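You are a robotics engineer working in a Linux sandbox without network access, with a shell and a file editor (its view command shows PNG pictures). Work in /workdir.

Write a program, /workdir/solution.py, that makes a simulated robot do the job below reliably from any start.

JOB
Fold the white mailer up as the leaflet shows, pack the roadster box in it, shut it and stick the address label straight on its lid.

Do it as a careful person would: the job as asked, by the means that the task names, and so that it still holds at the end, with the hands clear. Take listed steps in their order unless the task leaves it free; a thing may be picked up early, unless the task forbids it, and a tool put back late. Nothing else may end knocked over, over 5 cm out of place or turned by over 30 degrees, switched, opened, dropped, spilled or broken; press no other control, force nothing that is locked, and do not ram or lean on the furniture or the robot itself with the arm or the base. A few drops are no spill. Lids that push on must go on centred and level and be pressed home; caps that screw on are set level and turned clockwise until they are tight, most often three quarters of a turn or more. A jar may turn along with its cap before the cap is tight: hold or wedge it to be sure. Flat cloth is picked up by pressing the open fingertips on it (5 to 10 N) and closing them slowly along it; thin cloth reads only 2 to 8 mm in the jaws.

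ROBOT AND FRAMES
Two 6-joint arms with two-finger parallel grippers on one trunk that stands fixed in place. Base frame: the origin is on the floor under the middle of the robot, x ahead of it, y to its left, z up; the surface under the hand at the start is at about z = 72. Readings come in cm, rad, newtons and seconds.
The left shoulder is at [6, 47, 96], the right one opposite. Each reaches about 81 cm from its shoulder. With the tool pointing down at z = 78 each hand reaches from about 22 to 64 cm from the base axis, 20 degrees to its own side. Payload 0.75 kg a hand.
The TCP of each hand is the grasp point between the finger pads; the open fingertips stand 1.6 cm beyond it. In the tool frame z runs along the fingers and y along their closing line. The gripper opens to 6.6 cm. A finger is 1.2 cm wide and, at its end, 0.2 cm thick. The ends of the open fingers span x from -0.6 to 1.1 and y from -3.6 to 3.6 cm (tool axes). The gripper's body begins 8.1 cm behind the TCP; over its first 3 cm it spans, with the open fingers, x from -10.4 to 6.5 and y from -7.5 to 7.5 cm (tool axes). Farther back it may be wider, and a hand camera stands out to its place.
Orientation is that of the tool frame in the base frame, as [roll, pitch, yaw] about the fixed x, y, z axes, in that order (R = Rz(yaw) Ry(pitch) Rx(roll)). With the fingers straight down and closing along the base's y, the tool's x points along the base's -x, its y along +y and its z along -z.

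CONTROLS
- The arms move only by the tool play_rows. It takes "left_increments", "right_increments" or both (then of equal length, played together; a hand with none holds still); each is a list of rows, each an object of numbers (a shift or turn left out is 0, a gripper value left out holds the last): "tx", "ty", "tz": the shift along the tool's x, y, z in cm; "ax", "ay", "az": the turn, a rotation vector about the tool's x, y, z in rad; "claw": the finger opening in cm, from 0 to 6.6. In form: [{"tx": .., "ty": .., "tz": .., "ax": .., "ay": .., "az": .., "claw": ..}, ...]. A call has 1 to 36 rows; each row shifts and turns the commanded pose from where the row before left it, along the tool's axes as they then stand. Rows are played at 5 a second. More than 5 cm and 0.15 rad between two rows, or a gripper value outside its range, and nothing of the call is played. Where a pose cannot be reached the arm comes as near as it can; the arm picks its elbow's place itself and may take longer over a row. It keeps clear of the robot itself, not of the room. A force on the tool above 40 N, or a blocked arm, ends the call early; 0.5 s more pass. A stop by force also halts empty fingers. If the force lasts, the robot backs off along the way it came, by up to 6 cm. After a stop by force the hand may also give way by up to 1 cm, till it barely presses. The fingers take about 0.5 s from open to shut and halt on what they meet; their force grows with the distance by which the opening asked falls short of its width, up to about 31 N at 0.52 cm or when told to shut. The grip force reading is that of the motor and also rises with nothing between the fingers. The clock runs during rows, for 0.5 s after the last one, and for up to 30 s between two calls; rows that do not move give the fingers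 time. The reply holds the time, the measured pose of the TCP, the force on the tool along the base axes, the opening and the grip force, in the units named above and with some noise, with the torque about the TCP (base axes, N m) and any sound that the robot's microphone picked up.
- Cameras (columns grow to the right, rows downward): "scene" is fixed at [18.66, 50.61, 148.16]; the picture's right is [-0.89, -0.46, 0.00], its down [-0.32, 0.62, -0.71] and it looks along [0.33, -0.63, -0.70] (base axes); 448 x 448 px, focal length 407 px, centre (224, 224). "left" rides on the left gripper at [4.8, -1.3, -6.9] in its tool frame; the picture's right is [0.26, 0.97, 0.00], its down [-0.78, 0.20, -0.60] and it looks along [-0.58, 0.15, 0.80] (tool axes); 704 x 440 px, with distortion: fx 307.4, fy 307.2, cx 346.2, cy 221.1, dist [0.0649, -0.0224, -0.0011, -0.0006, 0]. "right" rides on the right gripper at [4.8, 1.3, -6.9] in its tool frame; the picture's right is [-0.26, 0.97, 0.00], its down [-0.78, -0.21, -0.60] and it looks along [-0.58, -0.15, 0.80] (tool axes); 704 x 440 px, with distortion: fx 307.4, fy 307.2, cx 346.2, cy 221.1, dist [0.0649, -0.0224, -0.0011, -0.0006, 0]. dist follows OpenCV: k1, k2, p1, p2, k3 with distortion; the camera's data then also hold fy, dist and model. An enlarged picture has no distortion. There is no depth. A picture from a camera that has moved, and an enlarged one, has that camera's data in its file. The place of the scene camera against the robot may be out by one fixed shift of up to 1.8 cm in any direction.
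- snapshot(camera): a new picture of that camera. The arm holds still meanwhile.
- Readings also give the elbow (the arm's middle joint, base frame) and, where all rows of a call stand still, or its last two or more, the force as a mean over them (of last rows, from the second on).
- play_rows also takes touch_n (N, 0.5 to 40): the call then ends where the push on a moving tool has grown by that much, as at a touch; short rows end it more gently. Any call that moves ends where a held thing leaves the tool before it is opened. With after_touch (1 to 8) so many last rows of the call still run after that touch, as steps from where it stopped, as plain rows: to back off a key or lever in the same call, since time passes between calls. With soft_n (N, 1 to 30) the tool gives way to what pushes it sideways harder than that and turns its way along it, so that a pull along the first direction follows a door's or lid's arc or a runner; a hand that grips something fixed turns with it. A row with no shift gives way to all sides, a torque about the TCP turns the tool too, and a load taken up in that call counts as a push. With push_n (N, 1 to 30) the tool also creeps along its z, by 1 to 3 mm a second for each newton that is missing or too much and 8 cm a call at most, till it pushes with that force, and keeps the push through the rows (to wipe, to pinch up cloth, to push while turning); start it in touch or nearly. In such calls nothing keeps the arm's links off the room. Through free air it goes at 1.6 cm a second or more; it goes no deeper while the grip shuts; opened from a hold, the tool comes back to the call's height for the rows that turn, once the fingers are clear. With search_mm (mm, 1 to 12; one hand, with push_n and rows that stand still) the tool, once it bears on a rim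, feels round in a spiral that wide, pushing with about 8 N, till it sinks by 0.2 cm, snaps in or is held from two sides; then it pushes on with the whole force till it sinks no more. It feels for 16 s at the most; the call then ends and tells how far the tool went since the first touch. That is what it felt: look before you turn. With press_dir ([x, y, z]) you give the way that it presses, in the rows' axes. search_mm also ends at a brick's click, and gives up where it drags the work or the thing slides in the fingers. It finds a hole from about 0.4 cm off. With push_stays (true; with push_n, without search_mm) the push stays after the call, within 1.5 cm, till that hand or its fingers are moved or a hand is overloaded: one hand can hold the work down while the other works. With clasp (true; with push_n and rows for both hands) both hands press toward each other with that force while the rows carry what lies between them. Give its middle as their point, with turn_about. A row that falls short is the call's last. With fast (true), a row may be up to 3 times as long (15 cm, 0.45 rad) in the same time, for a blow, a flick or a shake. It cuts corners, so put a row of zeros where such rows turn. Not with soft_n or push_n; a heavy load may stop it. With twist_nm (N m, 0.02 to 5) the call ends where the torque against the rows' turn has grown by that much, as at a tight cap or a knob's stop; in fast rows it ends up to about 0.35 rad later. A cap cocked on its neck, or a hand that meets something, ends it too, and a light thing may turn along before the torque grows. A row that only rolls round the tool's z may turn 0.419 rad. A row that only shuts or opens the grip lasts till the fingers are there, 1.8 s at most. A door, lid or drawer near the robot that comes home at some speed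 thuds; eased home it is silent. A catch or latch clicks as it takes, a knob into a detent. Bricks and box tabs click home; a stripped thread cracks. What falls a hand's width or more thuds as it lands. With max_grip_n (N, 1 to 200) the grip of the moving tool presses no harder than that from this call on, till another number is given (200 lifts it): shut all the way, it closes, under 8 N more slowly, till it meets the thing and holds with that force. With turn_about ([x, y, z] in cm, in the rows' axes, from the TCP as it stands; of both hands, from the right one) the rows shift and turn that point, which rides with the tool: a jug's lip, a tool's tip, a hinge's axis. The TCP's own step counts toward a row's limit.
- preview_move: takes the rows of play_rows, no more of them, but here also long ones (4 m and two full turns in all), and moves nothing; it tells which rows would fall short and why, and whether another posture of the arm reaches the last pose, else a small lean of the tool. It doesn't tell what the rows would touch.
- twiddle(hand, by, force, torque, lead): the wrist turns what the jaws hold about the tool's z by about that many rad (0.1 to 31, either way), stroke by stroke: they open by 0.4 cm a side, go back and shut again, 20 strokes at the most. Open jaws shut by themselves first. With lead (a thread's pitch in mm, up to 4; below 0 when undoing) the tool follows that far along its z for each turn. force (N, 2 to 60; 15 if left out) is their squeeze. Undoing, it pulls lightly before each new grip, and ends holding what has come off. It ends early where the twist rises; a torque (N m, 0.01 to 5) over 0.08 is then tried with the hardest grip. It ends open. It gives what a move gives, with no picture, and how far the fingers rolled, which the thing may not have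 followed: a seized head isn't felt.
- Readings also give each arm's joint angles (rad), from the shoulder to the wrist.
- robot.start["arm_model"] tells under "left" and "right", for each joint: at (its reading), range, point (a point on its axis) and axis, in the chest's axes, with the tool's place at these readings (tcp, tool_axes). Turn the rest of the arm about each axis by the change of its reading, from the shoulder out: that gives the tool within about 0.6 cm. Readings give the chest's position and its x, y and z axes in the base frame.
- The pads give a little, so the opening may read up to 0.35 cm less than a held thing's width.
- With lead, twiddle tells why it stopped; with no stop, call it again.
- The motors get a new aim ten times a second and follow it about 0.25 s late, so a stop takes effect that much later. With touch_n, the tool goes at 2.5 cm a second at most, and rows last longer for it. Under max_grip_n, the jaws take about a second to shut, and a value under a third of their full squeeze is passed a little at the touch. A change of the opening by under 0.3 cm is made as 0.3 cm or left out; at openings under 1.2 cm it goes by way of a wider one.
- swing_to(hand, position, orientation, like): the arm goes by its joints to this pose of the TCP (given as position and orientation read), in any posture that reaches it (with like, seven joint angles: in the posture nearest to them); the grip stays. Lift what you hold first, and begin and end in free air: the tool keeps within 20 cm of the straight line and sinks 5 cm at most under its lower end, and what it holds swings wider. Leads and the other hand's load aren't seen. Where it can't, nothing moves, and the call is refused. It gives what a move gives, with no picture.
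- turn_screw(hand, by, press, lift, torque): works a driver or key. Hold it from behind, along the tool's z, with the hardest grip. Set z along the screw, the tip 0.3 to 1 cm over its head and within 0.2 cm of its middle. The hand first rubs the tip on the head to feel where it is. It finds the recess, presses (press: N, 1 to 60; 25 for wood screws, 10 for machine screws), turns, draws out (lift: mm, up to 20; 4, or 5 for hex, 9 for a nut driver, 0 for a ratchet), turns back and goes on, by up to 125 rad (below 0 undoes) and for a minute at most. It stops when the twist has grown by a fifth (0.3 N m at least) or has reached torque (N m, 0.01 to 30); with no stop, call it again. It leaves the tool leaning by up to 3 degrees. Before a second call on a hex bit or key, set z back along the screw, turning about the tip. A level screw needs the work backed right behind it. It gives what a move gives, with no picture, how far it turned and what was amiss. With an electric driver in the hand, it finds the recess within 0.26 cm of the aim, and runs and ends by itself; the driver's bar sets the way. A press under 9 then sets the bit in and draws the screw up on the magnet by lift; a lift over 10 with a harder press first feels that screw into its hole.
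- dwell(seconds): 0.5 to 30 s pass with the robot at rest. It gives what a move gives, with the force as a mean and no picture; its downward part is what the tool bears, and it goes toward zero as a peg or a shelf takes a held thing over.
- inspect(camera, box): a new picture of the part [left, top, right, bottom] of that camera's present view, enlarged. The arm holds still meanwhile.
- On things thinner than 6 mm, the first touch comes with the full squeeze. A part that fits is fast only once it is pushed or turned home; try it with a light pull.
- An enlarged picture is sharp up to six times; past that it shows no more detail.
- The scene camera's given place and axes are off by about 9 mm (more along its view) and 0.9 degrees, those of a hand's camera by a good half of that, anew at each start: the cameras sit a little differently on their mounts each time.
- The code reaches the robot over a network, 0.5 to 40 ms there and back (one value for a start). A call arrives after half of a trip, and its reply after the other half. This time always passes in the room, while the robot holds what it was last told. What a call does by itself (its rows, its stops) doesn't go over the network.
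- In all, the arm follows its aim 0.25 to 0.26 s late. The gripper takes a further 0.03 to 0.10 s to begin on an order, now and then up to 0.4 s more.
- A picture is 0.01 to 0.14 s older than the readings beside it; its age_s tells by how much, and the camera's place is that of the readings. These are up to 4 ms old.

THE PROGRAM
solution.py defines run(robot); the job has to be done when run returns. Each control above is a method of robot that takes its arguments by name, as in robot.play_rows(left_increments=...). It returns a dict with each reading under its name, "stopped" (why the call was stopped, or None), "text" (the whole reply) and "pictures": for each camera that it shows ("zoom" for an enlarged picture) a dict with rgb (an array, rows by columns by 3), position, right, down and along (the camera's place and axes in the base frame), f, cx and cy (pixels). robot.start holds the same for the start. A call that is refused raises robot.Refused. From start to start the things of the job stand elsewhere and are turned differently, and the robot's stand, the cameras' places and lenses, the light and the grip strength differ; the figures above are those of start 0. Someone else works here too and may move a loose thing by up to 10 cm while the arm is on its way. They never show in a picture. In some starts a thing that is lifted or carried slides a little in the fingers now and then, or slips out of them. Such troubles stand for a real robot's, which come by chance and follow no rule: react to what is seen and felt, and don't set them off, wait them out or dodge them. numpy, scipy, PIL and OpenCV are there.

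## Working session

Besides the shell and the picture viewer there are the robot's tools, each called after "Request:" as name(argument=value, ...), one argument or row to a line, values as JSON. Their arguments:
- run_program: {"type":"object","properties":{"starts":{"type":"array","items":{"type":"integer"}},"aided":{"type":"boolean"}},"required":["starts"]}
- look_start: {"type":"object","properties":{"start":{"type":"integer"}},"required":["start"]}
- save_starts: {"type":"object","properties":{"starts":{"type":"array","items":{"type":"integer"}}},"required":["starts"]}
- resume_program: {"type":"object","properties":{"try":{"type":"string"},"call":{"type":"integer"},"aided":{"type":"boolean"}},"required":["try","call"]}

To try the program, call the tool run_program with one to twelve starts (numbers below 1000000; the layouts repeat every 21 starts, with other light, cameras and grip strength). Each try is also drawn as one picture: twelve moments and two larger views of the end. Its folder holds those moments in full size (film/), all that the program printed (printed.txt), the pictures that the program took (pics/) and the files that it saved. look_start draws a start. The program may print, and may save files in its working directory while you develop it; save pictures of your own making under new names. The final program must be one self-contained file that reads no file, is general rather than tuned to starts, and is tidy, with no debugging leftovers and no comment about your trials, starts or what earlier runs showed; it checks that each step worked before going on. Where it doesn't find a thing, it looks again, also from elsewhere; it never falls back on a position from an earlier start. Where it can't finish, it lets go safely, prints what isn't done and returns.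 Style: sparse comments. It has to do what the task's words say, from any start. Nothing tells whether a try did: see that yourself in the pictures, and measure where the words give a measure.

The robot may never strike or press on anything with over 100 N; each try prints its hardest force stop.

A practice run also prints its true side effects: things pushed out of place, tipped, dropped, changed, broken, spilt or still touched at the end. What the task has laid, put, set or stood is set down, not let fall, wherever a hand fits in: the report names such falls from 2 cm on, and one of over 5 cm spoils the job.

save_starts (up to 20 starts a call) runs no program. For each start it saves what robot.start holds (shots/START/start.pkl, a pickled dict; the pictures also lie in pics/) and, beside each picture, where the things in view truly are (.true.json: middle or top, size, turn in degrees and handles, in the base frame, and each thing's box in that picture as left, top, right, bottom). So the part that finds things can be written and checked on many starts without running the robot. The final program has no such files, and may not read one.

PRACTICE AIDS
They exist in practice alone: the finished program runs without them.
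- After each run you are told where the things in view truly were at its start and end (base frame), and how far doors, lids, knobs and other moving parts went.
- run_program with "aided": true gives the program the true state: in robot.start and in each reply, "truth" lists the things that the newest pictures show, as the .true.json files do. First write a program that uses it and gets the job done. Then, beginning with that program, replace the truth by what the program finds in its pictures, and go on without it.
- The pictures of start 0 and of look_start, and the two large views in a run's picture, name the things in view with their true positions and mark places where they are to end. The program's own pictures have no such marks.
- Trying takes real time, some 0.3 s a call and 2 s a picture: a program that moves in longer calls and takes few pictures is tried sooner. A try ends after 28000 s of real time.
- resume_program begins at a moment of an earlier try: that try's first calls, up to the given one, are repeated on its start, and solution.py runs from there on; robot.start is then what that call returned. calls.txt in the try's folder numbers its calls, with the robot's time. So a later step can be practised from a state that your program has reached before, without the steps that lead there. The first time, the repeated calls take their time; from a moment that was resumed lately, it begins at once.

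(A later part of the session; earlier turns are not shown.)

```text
truly, at the end (base frame, cm): white mailer middle [39.3, -0.1, 72.1], turned -89.0 degrees; white mailer inside top [39.7, -0.1, 72.3], turned -89.0 degrees; address label middle [39.5, -2.1, 76.9], turned -89.0 degrees; label feeder middle [56.2, -33.8, 75.7], turned -125.0 degrees; white mailer right wall top middle [39.4, -8.7, 77.0], turned to 89.6 degrees (shut 90.0, open 0.0); white mailer left wall top middle [39.2, 8.4, 77.0], turned to 83.9 degrees (shut 90.0, open 0.0); white mailer right outer wall middle [39.4, -9.0, 74.6], turned to 89.4 degrees (shut 90.0, open 0.0); white mailer left outer wall middle [39.2, 8.7, 74.6], turned to 89.4 degrees (shut 90.0, open 0.0); white mailer right inner wall middle [39.4, -8.3, 74.6], turned to 89.6 degrees (shut 90.0, open 0.0); white mailer right lid wing middle [39.4, -7.9, 75.0], turned to 89.8 degrees (shut 90.0, open 0.0); white mailer left inner wall middle [39.2, 8.0, 74.7], turned to 95.2 degrees (shut 90.0, open 0.0); white mailer left lid wing middle [39.2, 7.5, 75.0], turned to 90.4 degrees (shut 90.0, open 0.0); white mailer front wall middle [34.0, -0.2, 74.5], turned to 89.4 degrees (shut 90.0, open 0.0); white mailer tuck flap middle [34.3, -0.2, 74.4], turned to 88.0 degrees (shut 90.0, open 0.0); white mailer lid middle [39.4, -0.1, 76.7], turned to 91.4 degrees (shut 90.0, open 0.0)
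truly, parts that move: white mailer right inner wall turns from 90 (shut) to 0 (open) degrees: 0 at the start, 0 to 108 on the way, 89.6 at the end; white mailer right wall top turns from 90 (shut) to 0 (open) degrees: 0 at the start, 0 to 99.2 on the way, 89.6 at the end; white mailer right outer wall turns from 90 (shut) to 0 (open) degrees: -0 at the start, -0 to 90.5 on the way, 89.4 at the end; white mailer right front ear turns from 90 (shut) to 0 (open) degrees: -0 at the start, -40.1 to 141 on the way, 89.4 at the end; white mailer right back ear turns from 90 (shut) to 0 (open) degrees: 0 at the start, -1.4 to 139.2 on the way, 89.4 at the end; white mailer front wall turns from 90 (shut) to 0 (open) degrees: 0 at the start, 0 to 149.4 on the way, 89.4 at the end; white mailer right lid wing turns from 90 (shut) to 0 (open) degrees: 0 at the start, 0 to 167.8 on the way, 89.8 at the end; white mailer back wall turns from 90 (shut) to 0 (open) degrees: -0 at the start, -0 to 135.3 on the way, 91.2 at the end

start 103: the program ran to its end; ended at 1282 s after 953 calls; force stops 1, the hardest at 40 N; side effects: none; picture: runs/171_start103/film.png
truly, at the start (base frame, cm): white mailer middle [28.4, -5.6, 72.1], turned -103.0 degrees; roadster box middle [50.2, 19.4, 73.7], turned 73.0 degrees; white mailer inside top [28.8, -5.7, 72.3], turned -103.0 degrees; address label middle [43.2, -33.7, 79.5], turned -84.0 degrees; white mailer right back ear middle [33.3, -17.8, 72.1], turned to 0.0 degrees (shut 90.0, open 0.0); white mailer left wall top middle [31.5, 8.0, 72.1], turned to 0.0 degrees (shut 90.0, open 0.0); white mailer left outer wall middle [30.9, 5.4, 72.1], turned to -0.0 degrees (shut 90.0, open 0.0); white mailer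 left back ear middle [38.1, 3.2, 72.1], turned to 0.0 degrees (shut 90.0, open 0.0); white mailer left inner wall middle [32.1, 10.6, 72.1], turned to 0.0 degrees (shut 90.0, open 0.0); white mailer right lid wing middle [41.2, -18.2, 72.1], turned to 0.0 degrees (shut 90.0, open 0.0); white mailer right inner wall middle [24.7, -21.9, 72.1], turned to 0.0 degrees (shut 90.0, open 0.0); label feeder middle [47.5, -33.3, 75.7], turned -84.0 degrees; white mailer right wall top middle [25.3, -19.2, 72.1], turned to 0.0 degrees (shut 90.0, open 0.0); white mailer right outer wall middle [25.9, -16.6, 72.1], turned to -0.0 degrees (shut 90.0, open 0.0); white mailer left front ear middle [23.4, 6.5, 72.1], turned to -0.0 degrees (shut 90.0, open 0.0); white mailer left lid wing middle [45.3, 0.2, 72.1], turned to 0.0 degrees (shut 90.0, open 0.0)
truly, at the end (base frame, cm): white mailer middle [40.5, -0.9, 72.1], turned -92.0 degrees; white mailer inside top [40.9, -0.9, 72.3], turned -92.0 degrees; address label middle [40.8, -3.4, 76.9], turned -92.0 degrees; label feeder middle [47.5, -33.3, 75.7], turned -84.0 degrees; white mailer right wall top middle [40.3, -9.4, 77.0], turned to 87.7 degrees (shut 90.0, open 0.0); white mailer right outer wall middle [40.3, -9.7, 74.6], turned to 89.4 degrees (shut 90.0, open 0.0); white mailer left wall top middle [40.8, 7.6, 77.0], turned to 83.1 degrees (shut 90.0, open 0.0); white mailer right inner wall middle [40.3, -9.0, 74.6], turned to 91.4 degrees (shut 90.0, open 0.0); white mailer right lid wing middle [40.3, -8.6, 75.0], turned to 88.6 degrees (shut 90.0, open 0.0); white mailer left outer wall middle [40.8, 8.0, 74.6], turned to 89.4 degrees (shut 90.0, open 0.0); white mailer left inner wall middle [40.8, 7.3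, 74.7], turned to 96.0 degrees (shut 90.0, open 0.0); blue t-shirt middle [51.3, -62.0, 75.2], its own corners (two of the hem, then the upper outer ends) [[43.4, -62.5, 72.1], [50.6, -61.7, 72.1], [56.3, -71.9, 72.1], [45.9, -54.4, 72.1]], the middle of its top edge [59.7, -64.3, 72.5], 21% lying open; white mailer left lid wing middle [40.8, 6.8, 75.0], turned to 91.0 degrees (shut 90.0, open 0.0); red price sign middle [24.0, -75.0, 73.7], turned -90.0 degrees; green size sign middle [32.0, -75.0, 73.7], turned -90.0 degrees; white mailer front wall middle [35.3, -0.7, 74.5], turned to 89.3 degrees (shut 90.0, open 0.0)
truly, parts that move: white mailer right back ear turns from 90 (shut) to 0 (open) degrees: 0 at the start, -0.4 to 137.5 on the way, 89.4 at the end; white mailer left wall top turns from 90 (shut) to 0 (open) degrees: 0 at the start, 0 to 98.8 on the way, 83.1 at the end; white mailer left outer wall turns from 90 (shut) to 0 (open) degrees: -0 at the start, -0.1 to 90.6 on the way, 89.4 at the end; white mailer left back ear turns from 90 (shut) to 0 (open) degrees: 0 at the start, -5.3 to 143.1 on the way, 89.5 at the end; white mailer left inner wall turns from 90 (shut) to 0 (open) degrees: 0 at the start, 0 to 112 on the way, 96 at the end; white mailer right lid wing turns from 90 (shut) to 0 (open) degrees: 0 at the start, 0 to 163.6 on the way, 88.6 at the end; white mailer right inner wall turns from 90 (shut) to 0 (open) degrees: 0 at the start, 0 to 108.7 on the way, 91.4 at the end; white mailer right wall top turns from 90 (shut) to 0 (open) degrees: 0 at the start, 0 to 98.9 on the way, 87.7 at the end
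Trying again: stopped in row 8 (right hand): the force on the tool passed its limit at 40 N (the readings are from after the stop); the commanded pose is now the measured one

start 104: the program ran to its end; ended at 1287 s after 941 calls; force stops 0; side effects: none; picture: runs/171_start104/film.png
truly, at the start (base frame, cm): white mailer middle [30.1, -7.4, 72.1], turned -106.0 degrees; roadster box middle [50.6, 15.0, 73.7], turned -12.0 degrees; white mailer inside top [30.4, -7.5, 72.3], turned -106.0 degrees; address label middle [49.6, -35.3, 79.5], turned -126.0 degrees; white mailer left inner wall middle [34.6, 8.6, 72.1], turned to 0.0 degrees (shut 90.0, open 0.0); white mailer left wall top middle [33.9, 6.1, 72.1], turned to 0.0 degrees (shut 90.0, open 0.0); label feeder middle [53.1, -37.9, 75.7], turned -126.0 degrees; white mailer left outer wall middle [33.1, 3.4, 72.1], turned to -0.0 degrees (shut 90.0, open 0.0); white mailer left front ear middle [25.8, 5.0, 72.1], turned to -0.0 degrees (shut 90.0, open 0.0); white mailer left back ear middle [40.2, 0.9, 72.1], turned to 0.0 degrees (shut 90.0, open 0.0); white mailer left lid wing middle [47.3, -2.5, 72.1], turned to 0.0 degrees (shut 90.0, open 0.0); white mailer front wall middle [22.7, -5.3, 72.1], turned to 0.0 degrees (shut 90.0, open 0.0); white mailer back wall middle [37.4, -9.5, 72.1], turned to -0.0 degrees (shut 90.0, open 0.0); white mailer right lid wing middle [42.1, -20.6, 72.1], turned to 0.0 degrees (shut 90.0, open 0.0); white mailer lid middle [44.6, -11.5, 72.1], turned to -0.0 degrees (shut 90.0, open 0.0); white mailer right back ear middle [34.3, -19.8, 72.1], turned to 0.0 degrees (shut 90.0, open 0.0)
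truly, at the end (base frame, cm): white mailer middle [39.5, -0.1, 72.1], turned -89.0 degrees; white mailer inside top [39.9, -0.1, 72.3], turned -89.0 degrees; address label middle [39.9, -2.1, 76.9], turned -89.0 degrees; label feeder middle [53.1, -37.9, 75.7], turned -126.0 degrees; white mailer right wall top middle [39.6, -8.7, 77.0], turned to 88.0 degrees (shut 90.0, open 0.0); white mailer left wall top middle [39.3, 8.4, 77.0], turned to 82.3 degrees (shut 90.0, open 0.0); white mailer right outer wall middle [39.6, -9.0, 74.6], turned to 89.4 degrees (shut 90.0, open 0.0); white mailer right inner wall middle [39.6, -8.3, 74.6], turned to 91.2 degrees (shut 90.0, open 0.0); white mailer right lid wing middle [39.6, -7.9, 75.0], turned to 88.6 degrees (shut 90.0, open 0.0); white mailer left outer wall middle [39.3, 8.7, 74.6], turned to 89.5 degrees (shut 90.0, open 0.0); white mailer left inner wall middle [39.3, 8.0, 74.7], turned to 96.7 degrees (shut 90.0, open 0.0); white mailer left lid wing middle [39.4, 7.6, 75.0], turned to 90.0 degrees (shut 90.0, open 0.0); blue t-shirt middle [51.3, -67.1, 75.2], its own corners (two of the hem, then the upper outer ends) [[43.4, -67.5, 72.1], [50.6, -66.7, 72.1], [56.2, -76.9, 72.1], [45.8, -59.4, 72.1]], the middle of its top edge [59.7, -69.3, 72.5], 21% lying open; white mailer front wall middle [34.2, -0.2, 74.5], turned to 89.4 degrees (shut 90.0, open 0.0); white mailer tuck flap middle [34.5, -0.2, 74.4], turned to 88.0 degrees (shut 90.0, open 0.0); white mailer lid middle [39.5, -0.1, 76.7], turned to 91.5 degrees (shut 90.0, open 0.0)
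truly, parts that move: white mailer left inner wall turns from 90 (shut) to 0 (open) degrees: 0 at the start, 0 to 108.7 on the way, 96.7 at the end; white mailer left wall top turns from 90 (shut) to 0 (open) degrees: 0 at the start, 0 to 98.7 on the way, 82.3 at the end; white mailer left outer wall turns from 90 (shut) to 0 (open) degrees: -0 at the start, -0.1 to 90.5 on the way, 89.5 at the end; white mailer left front ear turns from 90 (shut) to 0 (open) degrees: -0 at the start, -34 to 134.3 on the way, 89.4 at the end; white mailer left back ear turns from 90 (shut) to 0 (open) degrees: 0 at the start, -6.3 to 142.8 on the way, 89.5 at the end; white mailer left lid wing turns from 90 (shut) to 0 (open) degrees: 0 at the start, 0 to 168.4 on the way, 90 at the end; white mailer front wall turns from 90 (shut) to 0 (open) degrees: 0 at the start, 0 to 150 on the way, 89.4 at the end; white mailer back wall turns from 90 (shut) to 0 (open) degrees: -0 at the start, -0 to 135 on the way, 91.1 at the end

start 105: the program ran to its end; ended at 1326 s after 960 calls; force stops 0; side effects: none; picture: runs/171_start105/film.png
truly, at the start (base frame, cm): white mailer middle [37.8, -5.1, 72.1], turned -73.0 degrees; roadster box middle [53.3, 22.5, 73.7], turned 136.0 degrees; white mailer inside top [38.2, -5.0, 72.3], turned -73.0 degrees; address label middle [51.1, -34.0, 79.5], turned -127.0 degrees; white mailer right front ear middle [33.9, -17.6, 72.1], turned to -0.0 degrees (shut 90.0, open 0.0); white mailer left wall top middle [33.6, 8.3, 72.1], turned to 0.0 degrees (shut 90.0, open 0.0); white mailer left outer wall middle [34.4, 5.7, 72.1], turned to -0.0 degrees (shut 90.0, open 0.0); white mailer left inner wall middle [32.8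, 10.8, 72.1], turned to 0.0 degrees (shut 90.0, open 0.0); white mailer right wall top middle [42.0, -18.4, 72.1], turned to 0.0 degrees (shut 90.0, open 0.0); white mailer right inner wall middle [42.8, -21.0, 72.1], turned to 0.0 degrees (shut 90.0, open 0.0); white mailer left back ear middle [41.8, 7.4, 72.1], turned to 0.0 degrees (shut 90.0, open 0.0); white mailer right outer wall middle [41.2, -15.8, 72.1], turned to -0.0 degrees (shut 90.0, open 0.0); white mailer left front ear middle [27.4, 2.9, 72.1], turned to -0.0 degrees (shut 90.0, open 0.0); white mailer left lid wing middle [49.6, 8.5, 72.1], turned to 0.0 degrees (shut 90.0, open 0.0); white mailer front wall middle [30.5, -7.4, 72.1], turned to 0.0 degrees (shut 90.0, open 0.0); white mailer right back ear middle [48.2, -13.1, 72.1], turned to 0.0 degrees (shut 90.0, open 0.0)
truly, at the end (base frame, cm): white mailer middle [40.4, -1.1, 72.1], turned -92.0 degrees; white mailer inside top [40.8, -1.2, 72.3], turned -92.0 degrees; address label middle [40.6, -3.1, 76.9], turned -92.0 degrees; label feeder middle [54.5, -36.7, 75.7], turned -127.0 degrees; white mailer right wall top middle [40.1, -9.7, 76.9], turned to 90.9 degrees (shut 90.0, open 0.0); white mailer left wall top middle [40.7, 7.4, 77.0], turned to 84.1 degrees (shut 90.0, open 0.0); white mailer right outer wall middle [40.1, -10.0, 74.6], turned to 89.4 degrees (shut 90.0, open 0.0); white mailer right inner wall middle [40.1, -9.3, 74.6], turned to 88.2 degrees (shut 90.0, open 0.0); white mailer right lid wing middle [40.1, -8.9, 75.0], turned to 88.6 degrees (shut 90.0, open 0.0); white mailer left outer wall middle [40.7, 7.7, 74.6], turned to 89.4 degrees (shut 90.0, open 0.0); white mailer left inner wall middle [40.7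, 7.0, 74.7], turned to 95.0 degrees (shut 90.0, open 0.0); white mailer left lid wing middle [40.7, 6.5, 75.0], turned to 92.0 degrees (shut 90.0, open 0.0); white mailer front wall middle [35.1, -1.0, 74.5], turned to 89.3 degrees (shut 90.0, open 0.0); white mailer tuck flap middle [35.4, -1.0, 74.4], turned to 88.0 degrees (shut 90.0, open 0.0); white mailer lid middle [40.5, -1.1, 76.7], turned to 91.4 degrees (shut 90.0, open 0.0)
truly, parts that move: white mailer right front ear turns from 90 (shut) to 0 (open) degrees: -0 at the start, -41.3 to 138.7 on the way, 89.4 at the end; white mailer left wall top turns from 90 (shut) to 0 (open) degrees: 0 at the start, 0 to 99 on the way, 84.1 at the end; white mailer left outer wall turns from 90 (shut) to 0 (open) degrees: -0 at the start, -0.1 to 90.5 on the way, 89.4 at the end; white mailer left inner wall turns from 90 (shut) to 0 (open) degrees: 0 at the start, 0 to 101.5 on the way, 95 at the end; white mailer right wall top turns from 90 (shut) to 0 (open) degrees: 0 at the start, 0 to 99.2 on the way, 90.9 at the end; white mailer right inner wall turns from 90 (shut) to 0 (open) degrees: 0 at the start, 0 to 103.6 on the way, 88.2 at the end; white mailer left back ear turns from 90 (shut) to 0 (open) degrees: 0 at the start, -4.9 to 142.3 on the way, 89.5 at the end; white mailer right outer wall turns from 90 (shut) to 0 (open) degrees: -0 at the start, -0.1 to 90.5 on the way, 89.4 at the end
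Trying again: the roadster box is not held

start 106: the program ran to its end; ended at 1196 s after 863 calls; force stops 0; side effects: none; picture: runs/171_start106/film.png
truly, at the start (base frame, cm): white mailer middle [32.9, -14.3, 72.1], turned -121.0 degrees; roadster box middle [53.3, 19.5, 73.7], turned 170.0 degrees; white mailer inside top [33.3, -14.5, 72.3], turned -121.0 degrees; address label middle [55.3, -39.5, 79.5], turned -72.0 degrees; white mailer left front ear middle [32.0, -1.2, 72.1], turned to -0.0 degrees (shut 90.0, open 0.0); white mailer left inner wall middle [41.5, -0.1, 72.1], turned to 0.0 degrees (shut 90.0, open 0.0); white mailer left wall top middle [40.1, -2.4, 72.1], turned to 0.0 degrees (shut 90.0, open 0.0); white mailer left outer wall middle [38.7, -4.7, 72.1], turned to -0.0 degrees (shut 90.0, open 0.0); white mailer left back ear middle [44.9, -9.0, 72.1], turned to 0.0 degrees (shut 90.0, open 0.0); white mailer front wall middle [26.4, -10.4, 72.1], turned to 0.0 degrees (shut 90.0, open 0.0); white mailer right back ear middle [33.8, -27.4, 72.1], turned to 0.0 degrees (shut 90.0, open 0.0); white mailer right outer wall middle [27.1, -24.0, 72.1], turned to -0.0 degrees (shut 90.0, open 0.0); white mailer right wall top middle [25.7, -26.3, 72.1], turned to 0.0 degrees (shut 90.0, open 0.0); white mailer back wall middle [39.5, -18.3, 72.1], turned to -0.0 degrees (shut 90.0, open 0.0); white mailer right lid wing middle [41.1, -30.3, 72.1], turned to 0.0 degrees (shut 90.0, open 0.0); white mailer right inner wall middle [24.3, -28.6, 72.1], turned to 0.0 degrees (shut 90.0, open 0.0)
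truly, at the end (base frame, cm): white mailer middle [39.7, -0.6, 72.1], turned -90.0 degrees; white mailer inside top [40.1, -0.6, 72.3], turned -90.0 degrees; address label middle [40.2, -2.8, 76.9], turned -90.0 degrees; white mailer right wall top middle [39.7, -9.1, 77.0], turned to 87.2 degrees (shut 90.0, open 0.0); white mailer left wall top middle [39.7, 7.9, 77.0], turned to 82.0 degrees (shut 90.0, open 0.0); white mailer right outer wall middle [39.7, -9.4, 74.6], turned to 89.4 degrees (shut 90.0, open 0.0); white mailer left outer wall middle [39.7, 8.3, 74.6], turned to 89.5 degrees (shut 90.0, open 0.0); white mailer right inner wall middle [39.7, -8.7, 74.6], turned to 92.0 degrees (shut 90.0, open 0.0); white mailer right lid wing middle [39.7, -8.3, 75.0], turned to 90.2 degrees (shut 90.0, open 0.0); white mailer left inner wall middle [39.7, 7.6, 74.7], turned to 97.0 degrees (shut 90.0, open 0.0); white mailer left lid wing middle [39.7, 7.2, 75.0], turned to 88.9 degrees (shut 90.0, open 0.0); label feeder middle [59.4, -38.1, 75.7], turned -72.0 degrees; white mailer front wall middle [34.4, -0.6, 74.5], turned to 89.4 degrees (shut 90.0, open 0.0); white mailer tuck flap middle [34.7, -0.6, 74.4], turned to 88.0 degrees (shut 90.0, open 0.0); white mailer lid middle [39.8, -0.6, 76.7], turned to 91.4 degrees (shut 90.0, open 0.0)
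truly, parts that move: white mailer left front ear turns from 90 (shut) to 0 (open) degrees: -0 at the start, -34.1 to 139.6 on the way, 89.4 at the end; white mailer left inner wall turns from 90 (shut) to 0 (open) degrees: 0 at the start, 0 to 111 on the way, 97 at the end; white mailer left wall top turns from 90 (shut) to 0 (open) degrees: 0 at the start, 0 to 98.6 on the way, 82 at the end; white mailer left outer wall turns from 90 (shut) to 0 (open) degrees: -0 at the start, -0 to 90.5 on the way, 89.5 at the end; white mailer left back ear turns from 90 (shut) to 0 (open) degrees: 0 at the start, -6.7 to 145.1 on the way, 89.5 at the end; white mailer front wall turns from 90 (shut) to 0 (open) degrees: 0 at the start, 0 to 149.6 on the way, 89.4 at the end; white mailer right back ear turns from 90 (shut) to 0 (open) degrees: 0 at the start, -1.4 to 139.6 on the way, 89.4 at the end; white mailer right outer wall turns from 90 (shut) to 0 (open) degrees: -0 at the start, -0 to 90.5 on the way, 89.4 at the end

start 107: the program ran to its end; ended at 1197 s after 881 calls; force stops 0; side effects: none; picture: runs/171_start107/film.png
truly, at the start (base frame, cm): white mailer middle [26.8, -6.6, 72.1], turned -90.0 degrees; roadster box middle [45.3, 11.2, 73.7], turned -39.0 degrees; white mailer inside top [27.2, -6.6, 72.3], turned -90.0 degrees; address label middle [41.4, -34.8, 79.5], turned -98.0 degrees; label feeder middle [45.7, -35.4, 75.7], turned -98.0 degrees; white mailer left outer wall middle [26.9, 4.6, 72.1], turned to -0.0 degrees (shut 90.0, open 0.0); white mailer left wall top middle [26.9, 7.4, 72.1], turned to 0.0 degrees (shut 90.0, open 0.0); white mailer left back ear middle [34.4, 4.1, 72.1], turned to 0.0 degrees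 (shut 90.0, open 0.0); white mailer left inner wall middle [26.9, 10.0, 72.1], turned to 0.0 degrees (shut 90.0, open 0.0); white mailer left front ear middle [19.4, 4.2, 72.1], turned to -0.0 degrees (shut 90.0, open 0.0); white mailer back wall middle [34.5, -6.7, 72.1], turned to -0.0 degrees (shut 90.0, open 0.0); white mailer left lid wing middle [42.2, 2.7, 72.1], turned to 0.0 degrees (shut 90.0, open 0.0); white mailer right back ear middle [34.3, -17.4, 72.1], turned to 0.0 degrees (shut 90.0, open 0.0); white mailer right inner wall middle [26.8, -23.3, 72.1], turned to 0.0 degrees (shut 90.0, open 0.0); white mailer front wall middle [19.2, -6.6, 72.1], turned to 0.0 degrees (shut 90.0, open 0.0); white mailer right lid wing middle [42.1, -16.1, 72.1], turned to 0.0 degrees (shut 90.0, open 0.0)
truly, at the end (base frame, cm): white mailer middle [40.5, -0.9, 72.1], turned -90.0 degrees; white mailer inside top [40.9, -0.9, 72.3], turned -90.0 degrees; address label middle [40.7, -3.1, 76.9], turned -90.0 degrees; label feeder middle [45.7, -35.4, 75.7], turned -98.0 degrees; white mailer right wall top middle [40.5, -9.4, 77.0], turned to 87.7 degrees (shut 90.0, open 0.0); white mailer left wall top middle [40.5, 7.6, 77.0], turned to 82.3 degrees (shut 90.0, open 0.0); white mailer right outer wall middle [40.5, -9.7, 74.6], turned to 89.4 degrees (shut 90.0, open 0.0); white mailer right inner wall middle [40.5, -9.0, 74.6], turned to 91.4 degrees (shut 90.0, open 0.0); white mailer right lid wing middle [40.5, -8.6, 75.0], turned to 89.3 degrees (shut 90.0, open 0.0); white mailer left outer wall middle [40.5, 8.0, 74.6], turned to 89.5 degrees (shut 90.0, open 0.0); white mailer left inner wall middle [40.5, 7.3, 74.7], turned to 96.8 degrees (shut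 90.0, open 0.0); white mailer left lid wing middle [40.6, 6.8, 75.0], turned to 90.1 degrees (shut 90.0, open 0.0); white mailer front wall middle [35.2, -0.9, 74.5], turned to 89.4 degrees (shut 90.0, open 0.0); white mailer tuck flap middle [35.5, -0.9, 74.4], turned to 88.0 degrees (shut 90.0, open 0.0); white mailer lid middle [40.6, -0.9, 76.7], turned to 91.4 degrees (shut 90.0, open 0.0)
truly, parts that move: white mailer left outer wall turns from 90 (shut) to 0 (open) degrees: -0 at the start, -0.1 to 90.5 on the way, 89.5 at the end; white mailer left wall top turns from 90 (shut) to 0 (open) degrees: 0 at the start, 0 to 98.4 on the way, 82.3 at the end; white mailer left back ear turns from 90 (shut) to 0 (open) degrees: 0 at the start, -4.7 to 139.1 on the way, 89.5 at the end; white mailer left inner wall turns from 90 (shut) to 0 (open) degrees: 0 at the start, 0 to 110 on the way, 96.8 at the end; white mailer left front ear turns from 90 (shut) to 0 (open) degrees: -0 at the start, -32 to 136 on the way, 89.4 at the end; white mailer back wall turns from 90 (shut) to 0 (open) degrees: -0 at the start, -0 to 135.1 on the way, 91.2 at the end; white mailer left lid wing turns from 90 (shut) to 0 (open) degrees: 0 at the start, 0 to 168.2 on the way, 90.1 at the end; white mailer right back ear turns from 90 (shut) to 0 (open) degrees: 0 at the start, -1.1 to 141.3 on the way, 89.4 at the end

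start 108: the program ran to its end; ended at 1405 s after 988 calls; force stops 0; side effects: none; picture: runs/171_start108/film.png
truly, at the start (base frame, cm): white mailer middle [37.0, -5.6, 72.1], turned -107.0 degrees; roadster box middle [53.1, 20.5, 73.7], turned -110.0 degrees; white mailer inside top [37.4, -5.7, 72.3], turned -107.0 degrees; address label middle [51.1, -35.5, 79.5], turned -67.0 degrees; white mailer left front ear middle [33.0, 6.9, 72.1], turned to -0.0 degrees (shut 90.0, open 0.0); white mailer left outer wall middle [40.3, 5.1, 72.1], turned to -0.0 degrees (shut 90.0, open 0.0); white mailer left wall top middle [41.1, 7.7, 72.1], turned to 0.0 degrees (shut 90.0, open 0.0); white mailer left inner wall middle [41.9, 10.3, 72.1], turned to 0.0 degrees (shut 90.0, open 0.0); white mailer front wall middle [29.7, -3.4, 72.1], turned to 0.0 degrees (shut 90.0, open 0.0); label feeder middle [55.0, -33.8, 75.7], turned -67.0 degrees; white mailer left back ear middle [47.3, 2.4, 72.1], turned to 0.0 degrees (shut 90.0, open 0.0); white mailer back wall middle [44.3, -7.9, 72.1], turned to -0.0 degrees (shut 90.0, open 0.0); white mailer right back ear middle [41.0, -18.1, 72.1], turned to 0.0 degrees (shut 90.0, open 0.0); white mailer right inner wall middle [32.1, -21.6, 72.1], turned to 0.0 degrees (shut 90.0, open 0.0); white mailer right lid wing middle [48.8, -19.1, 72.1], turned to 0.0 degrees (shut 90.0, open 0.0); white mailer right wall top middle [32.9, -19.0, 72.1], turned to 0.0 degrees (shut 90.0, open 0.0)
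truly, at the end (base frame, cm): white mailer middle [39.5, -0.2, 72.1], turned -90.0 degrees; white mailer inside top [39.9, -0.2, 72.3], turned -90.0 degrees; address label middle [40.1, -2.5, 76.9], turned -90.0 degrees; label feeder middle [55.1, -33.8, 75.7], turned -67.0 degrees; white mailer right wall top middle [39.5, -8.7, 77.0], turned to 88.6 degrees (shut 90.0, open 0.0); white mailer left wall top middle [39.5, 8.4, 77.0], turned to 82.9 degrees (shut 90.0, open 0.0); white mailer right outer wall middle [39.5, -9.0, 74.6], turned to 89.4 degrees (shut 90.0, open 0.0); white mailer right inner wall middle [39.5, -8.3, 74.6], turned to 90.5 degrees (shut 90.0, open 0.0); white mailer right lid wing middle [39.5, -7.9, 75.0], turned to 89.1 degrees (shut 90.0, open 0.0); white mailer left outer wall middle [39.5, 8.7, 74.6], turned to 89.4 degrees (shut 90.0, open 0.0); white mailer left inner wall middle [39.5, 8.0, 74.7], turned to 96.1 degrees (shut 90.0, open 0.0); white mailer left lid wing middle [39.5, 7.5, 75.0], turned to 90.2 degrees (shut 90.0, open 0.0); white mailer front wall middle [34.3, -0.2, 74.5], turned to 89.3 degrees (shut 90.0, open 0.0); white mailer tuck flap middle [34.6, -0.2, 74.4], turned to 88.1 degrees (shut 90.0, open 0.0); white mailer lid middle [39.6, -0.2, 76.7], turned to 91.4 degrees (shut 90.0, open 0.0)
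truly, parts that move: white mailer left front ear turns from 90 (shut) to 0 (open) degrees: -0 at the start, -31.1 to 133.7 on the way, 89.4 at the end; white mailer left outer wall turns from 90 (shut) to 0 (open) degrees: -0 at the start, -0.1 to 90.6 on the way, 89.4 at the end; white mailer left wall top turns from 90 (shut) to 0 (open) degrees: 0 at the start, 0 to 98.8 on the way, 82.9 at the end; white mailer left inner wall turns from 90 (shut) to 0 (open) degrees: 0 at the start, 0 to 112.7 on the way, 96.1 at the end; white mailer front wall turns from 90 (shut) to 0 (open) degrees: 0 at the start, 0 to 149.1 on the way, 89.3 at the end; white mailer left back ear turns from 90 (shut) to 0 (open) degrees: 0 at the start, -6.7 to 144.3 on the way, 89.5 at the end; white mailer back wall turns from 90 (shut) to 0 (open) degrees: -0 at the start, -0 to 135.3 on the way, 91.2 at the end; white mailer right back ear turns from 90 (shut) to 0 (open) degrees: 0 at the start, -1.4 to 139.6 on the way, 89.4 at the end
Trying again: the left wall did not click home
```

```bash
cd /workdir; ls runs | tail -20; for k in 101 102 103 105 108; do echo "== $k"; grep -n -i "force on the tool\|TROUBLE\|not held\|did not" runs/171_start$k/log.txt | cut -c1-260 | head; done
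```

```text
168_start96
168_start97
168_start98
168_start99
169_start88
169_start92
169_start94
170_start94
171_start100
171_start101
171_start102
171_start103
171_start104
171_start105
171_start106
171_start107
171_start108
171_start88
171_start92
171_start94
== 101
17:  ! 226 stopped in row 1 (right hand): the force on the tool passed its limit at 40 N (the readings are from after the stop)
== 102
14:  ! 145 stopped in row 2 (right hand): the force on the tool passed its limit at 40 N (the readings are from after the stop)
== 103
24:  ! 223 stopped in row 8 (right hand): the force on the tool passed its limit at 40 N (the readings are from after the stop)
25:TROUBLE 223 lever_wall < back_wall Trouble('stopped in row 8 (right hand): the force on the tool passed its limit at 40 N (the readings are from after the stop); the commanded pose is n
28:  [224] trouble: LBE=41
== 105
61:TROUBLE 604 take_box < set_in < pack Trouble('the roadster box is not held')
64:  [605] trouble: x=36.7 y=-0.3 yaw=-90 LI=95
== 108
41:TROUBLE 397 lock < roll < side < left_side Trouble('the left wall did not click home')
44:  [398] trouble: y=2.7 F=86 LFE=83 LO=51 LT=54 LI=66 RW=3
```

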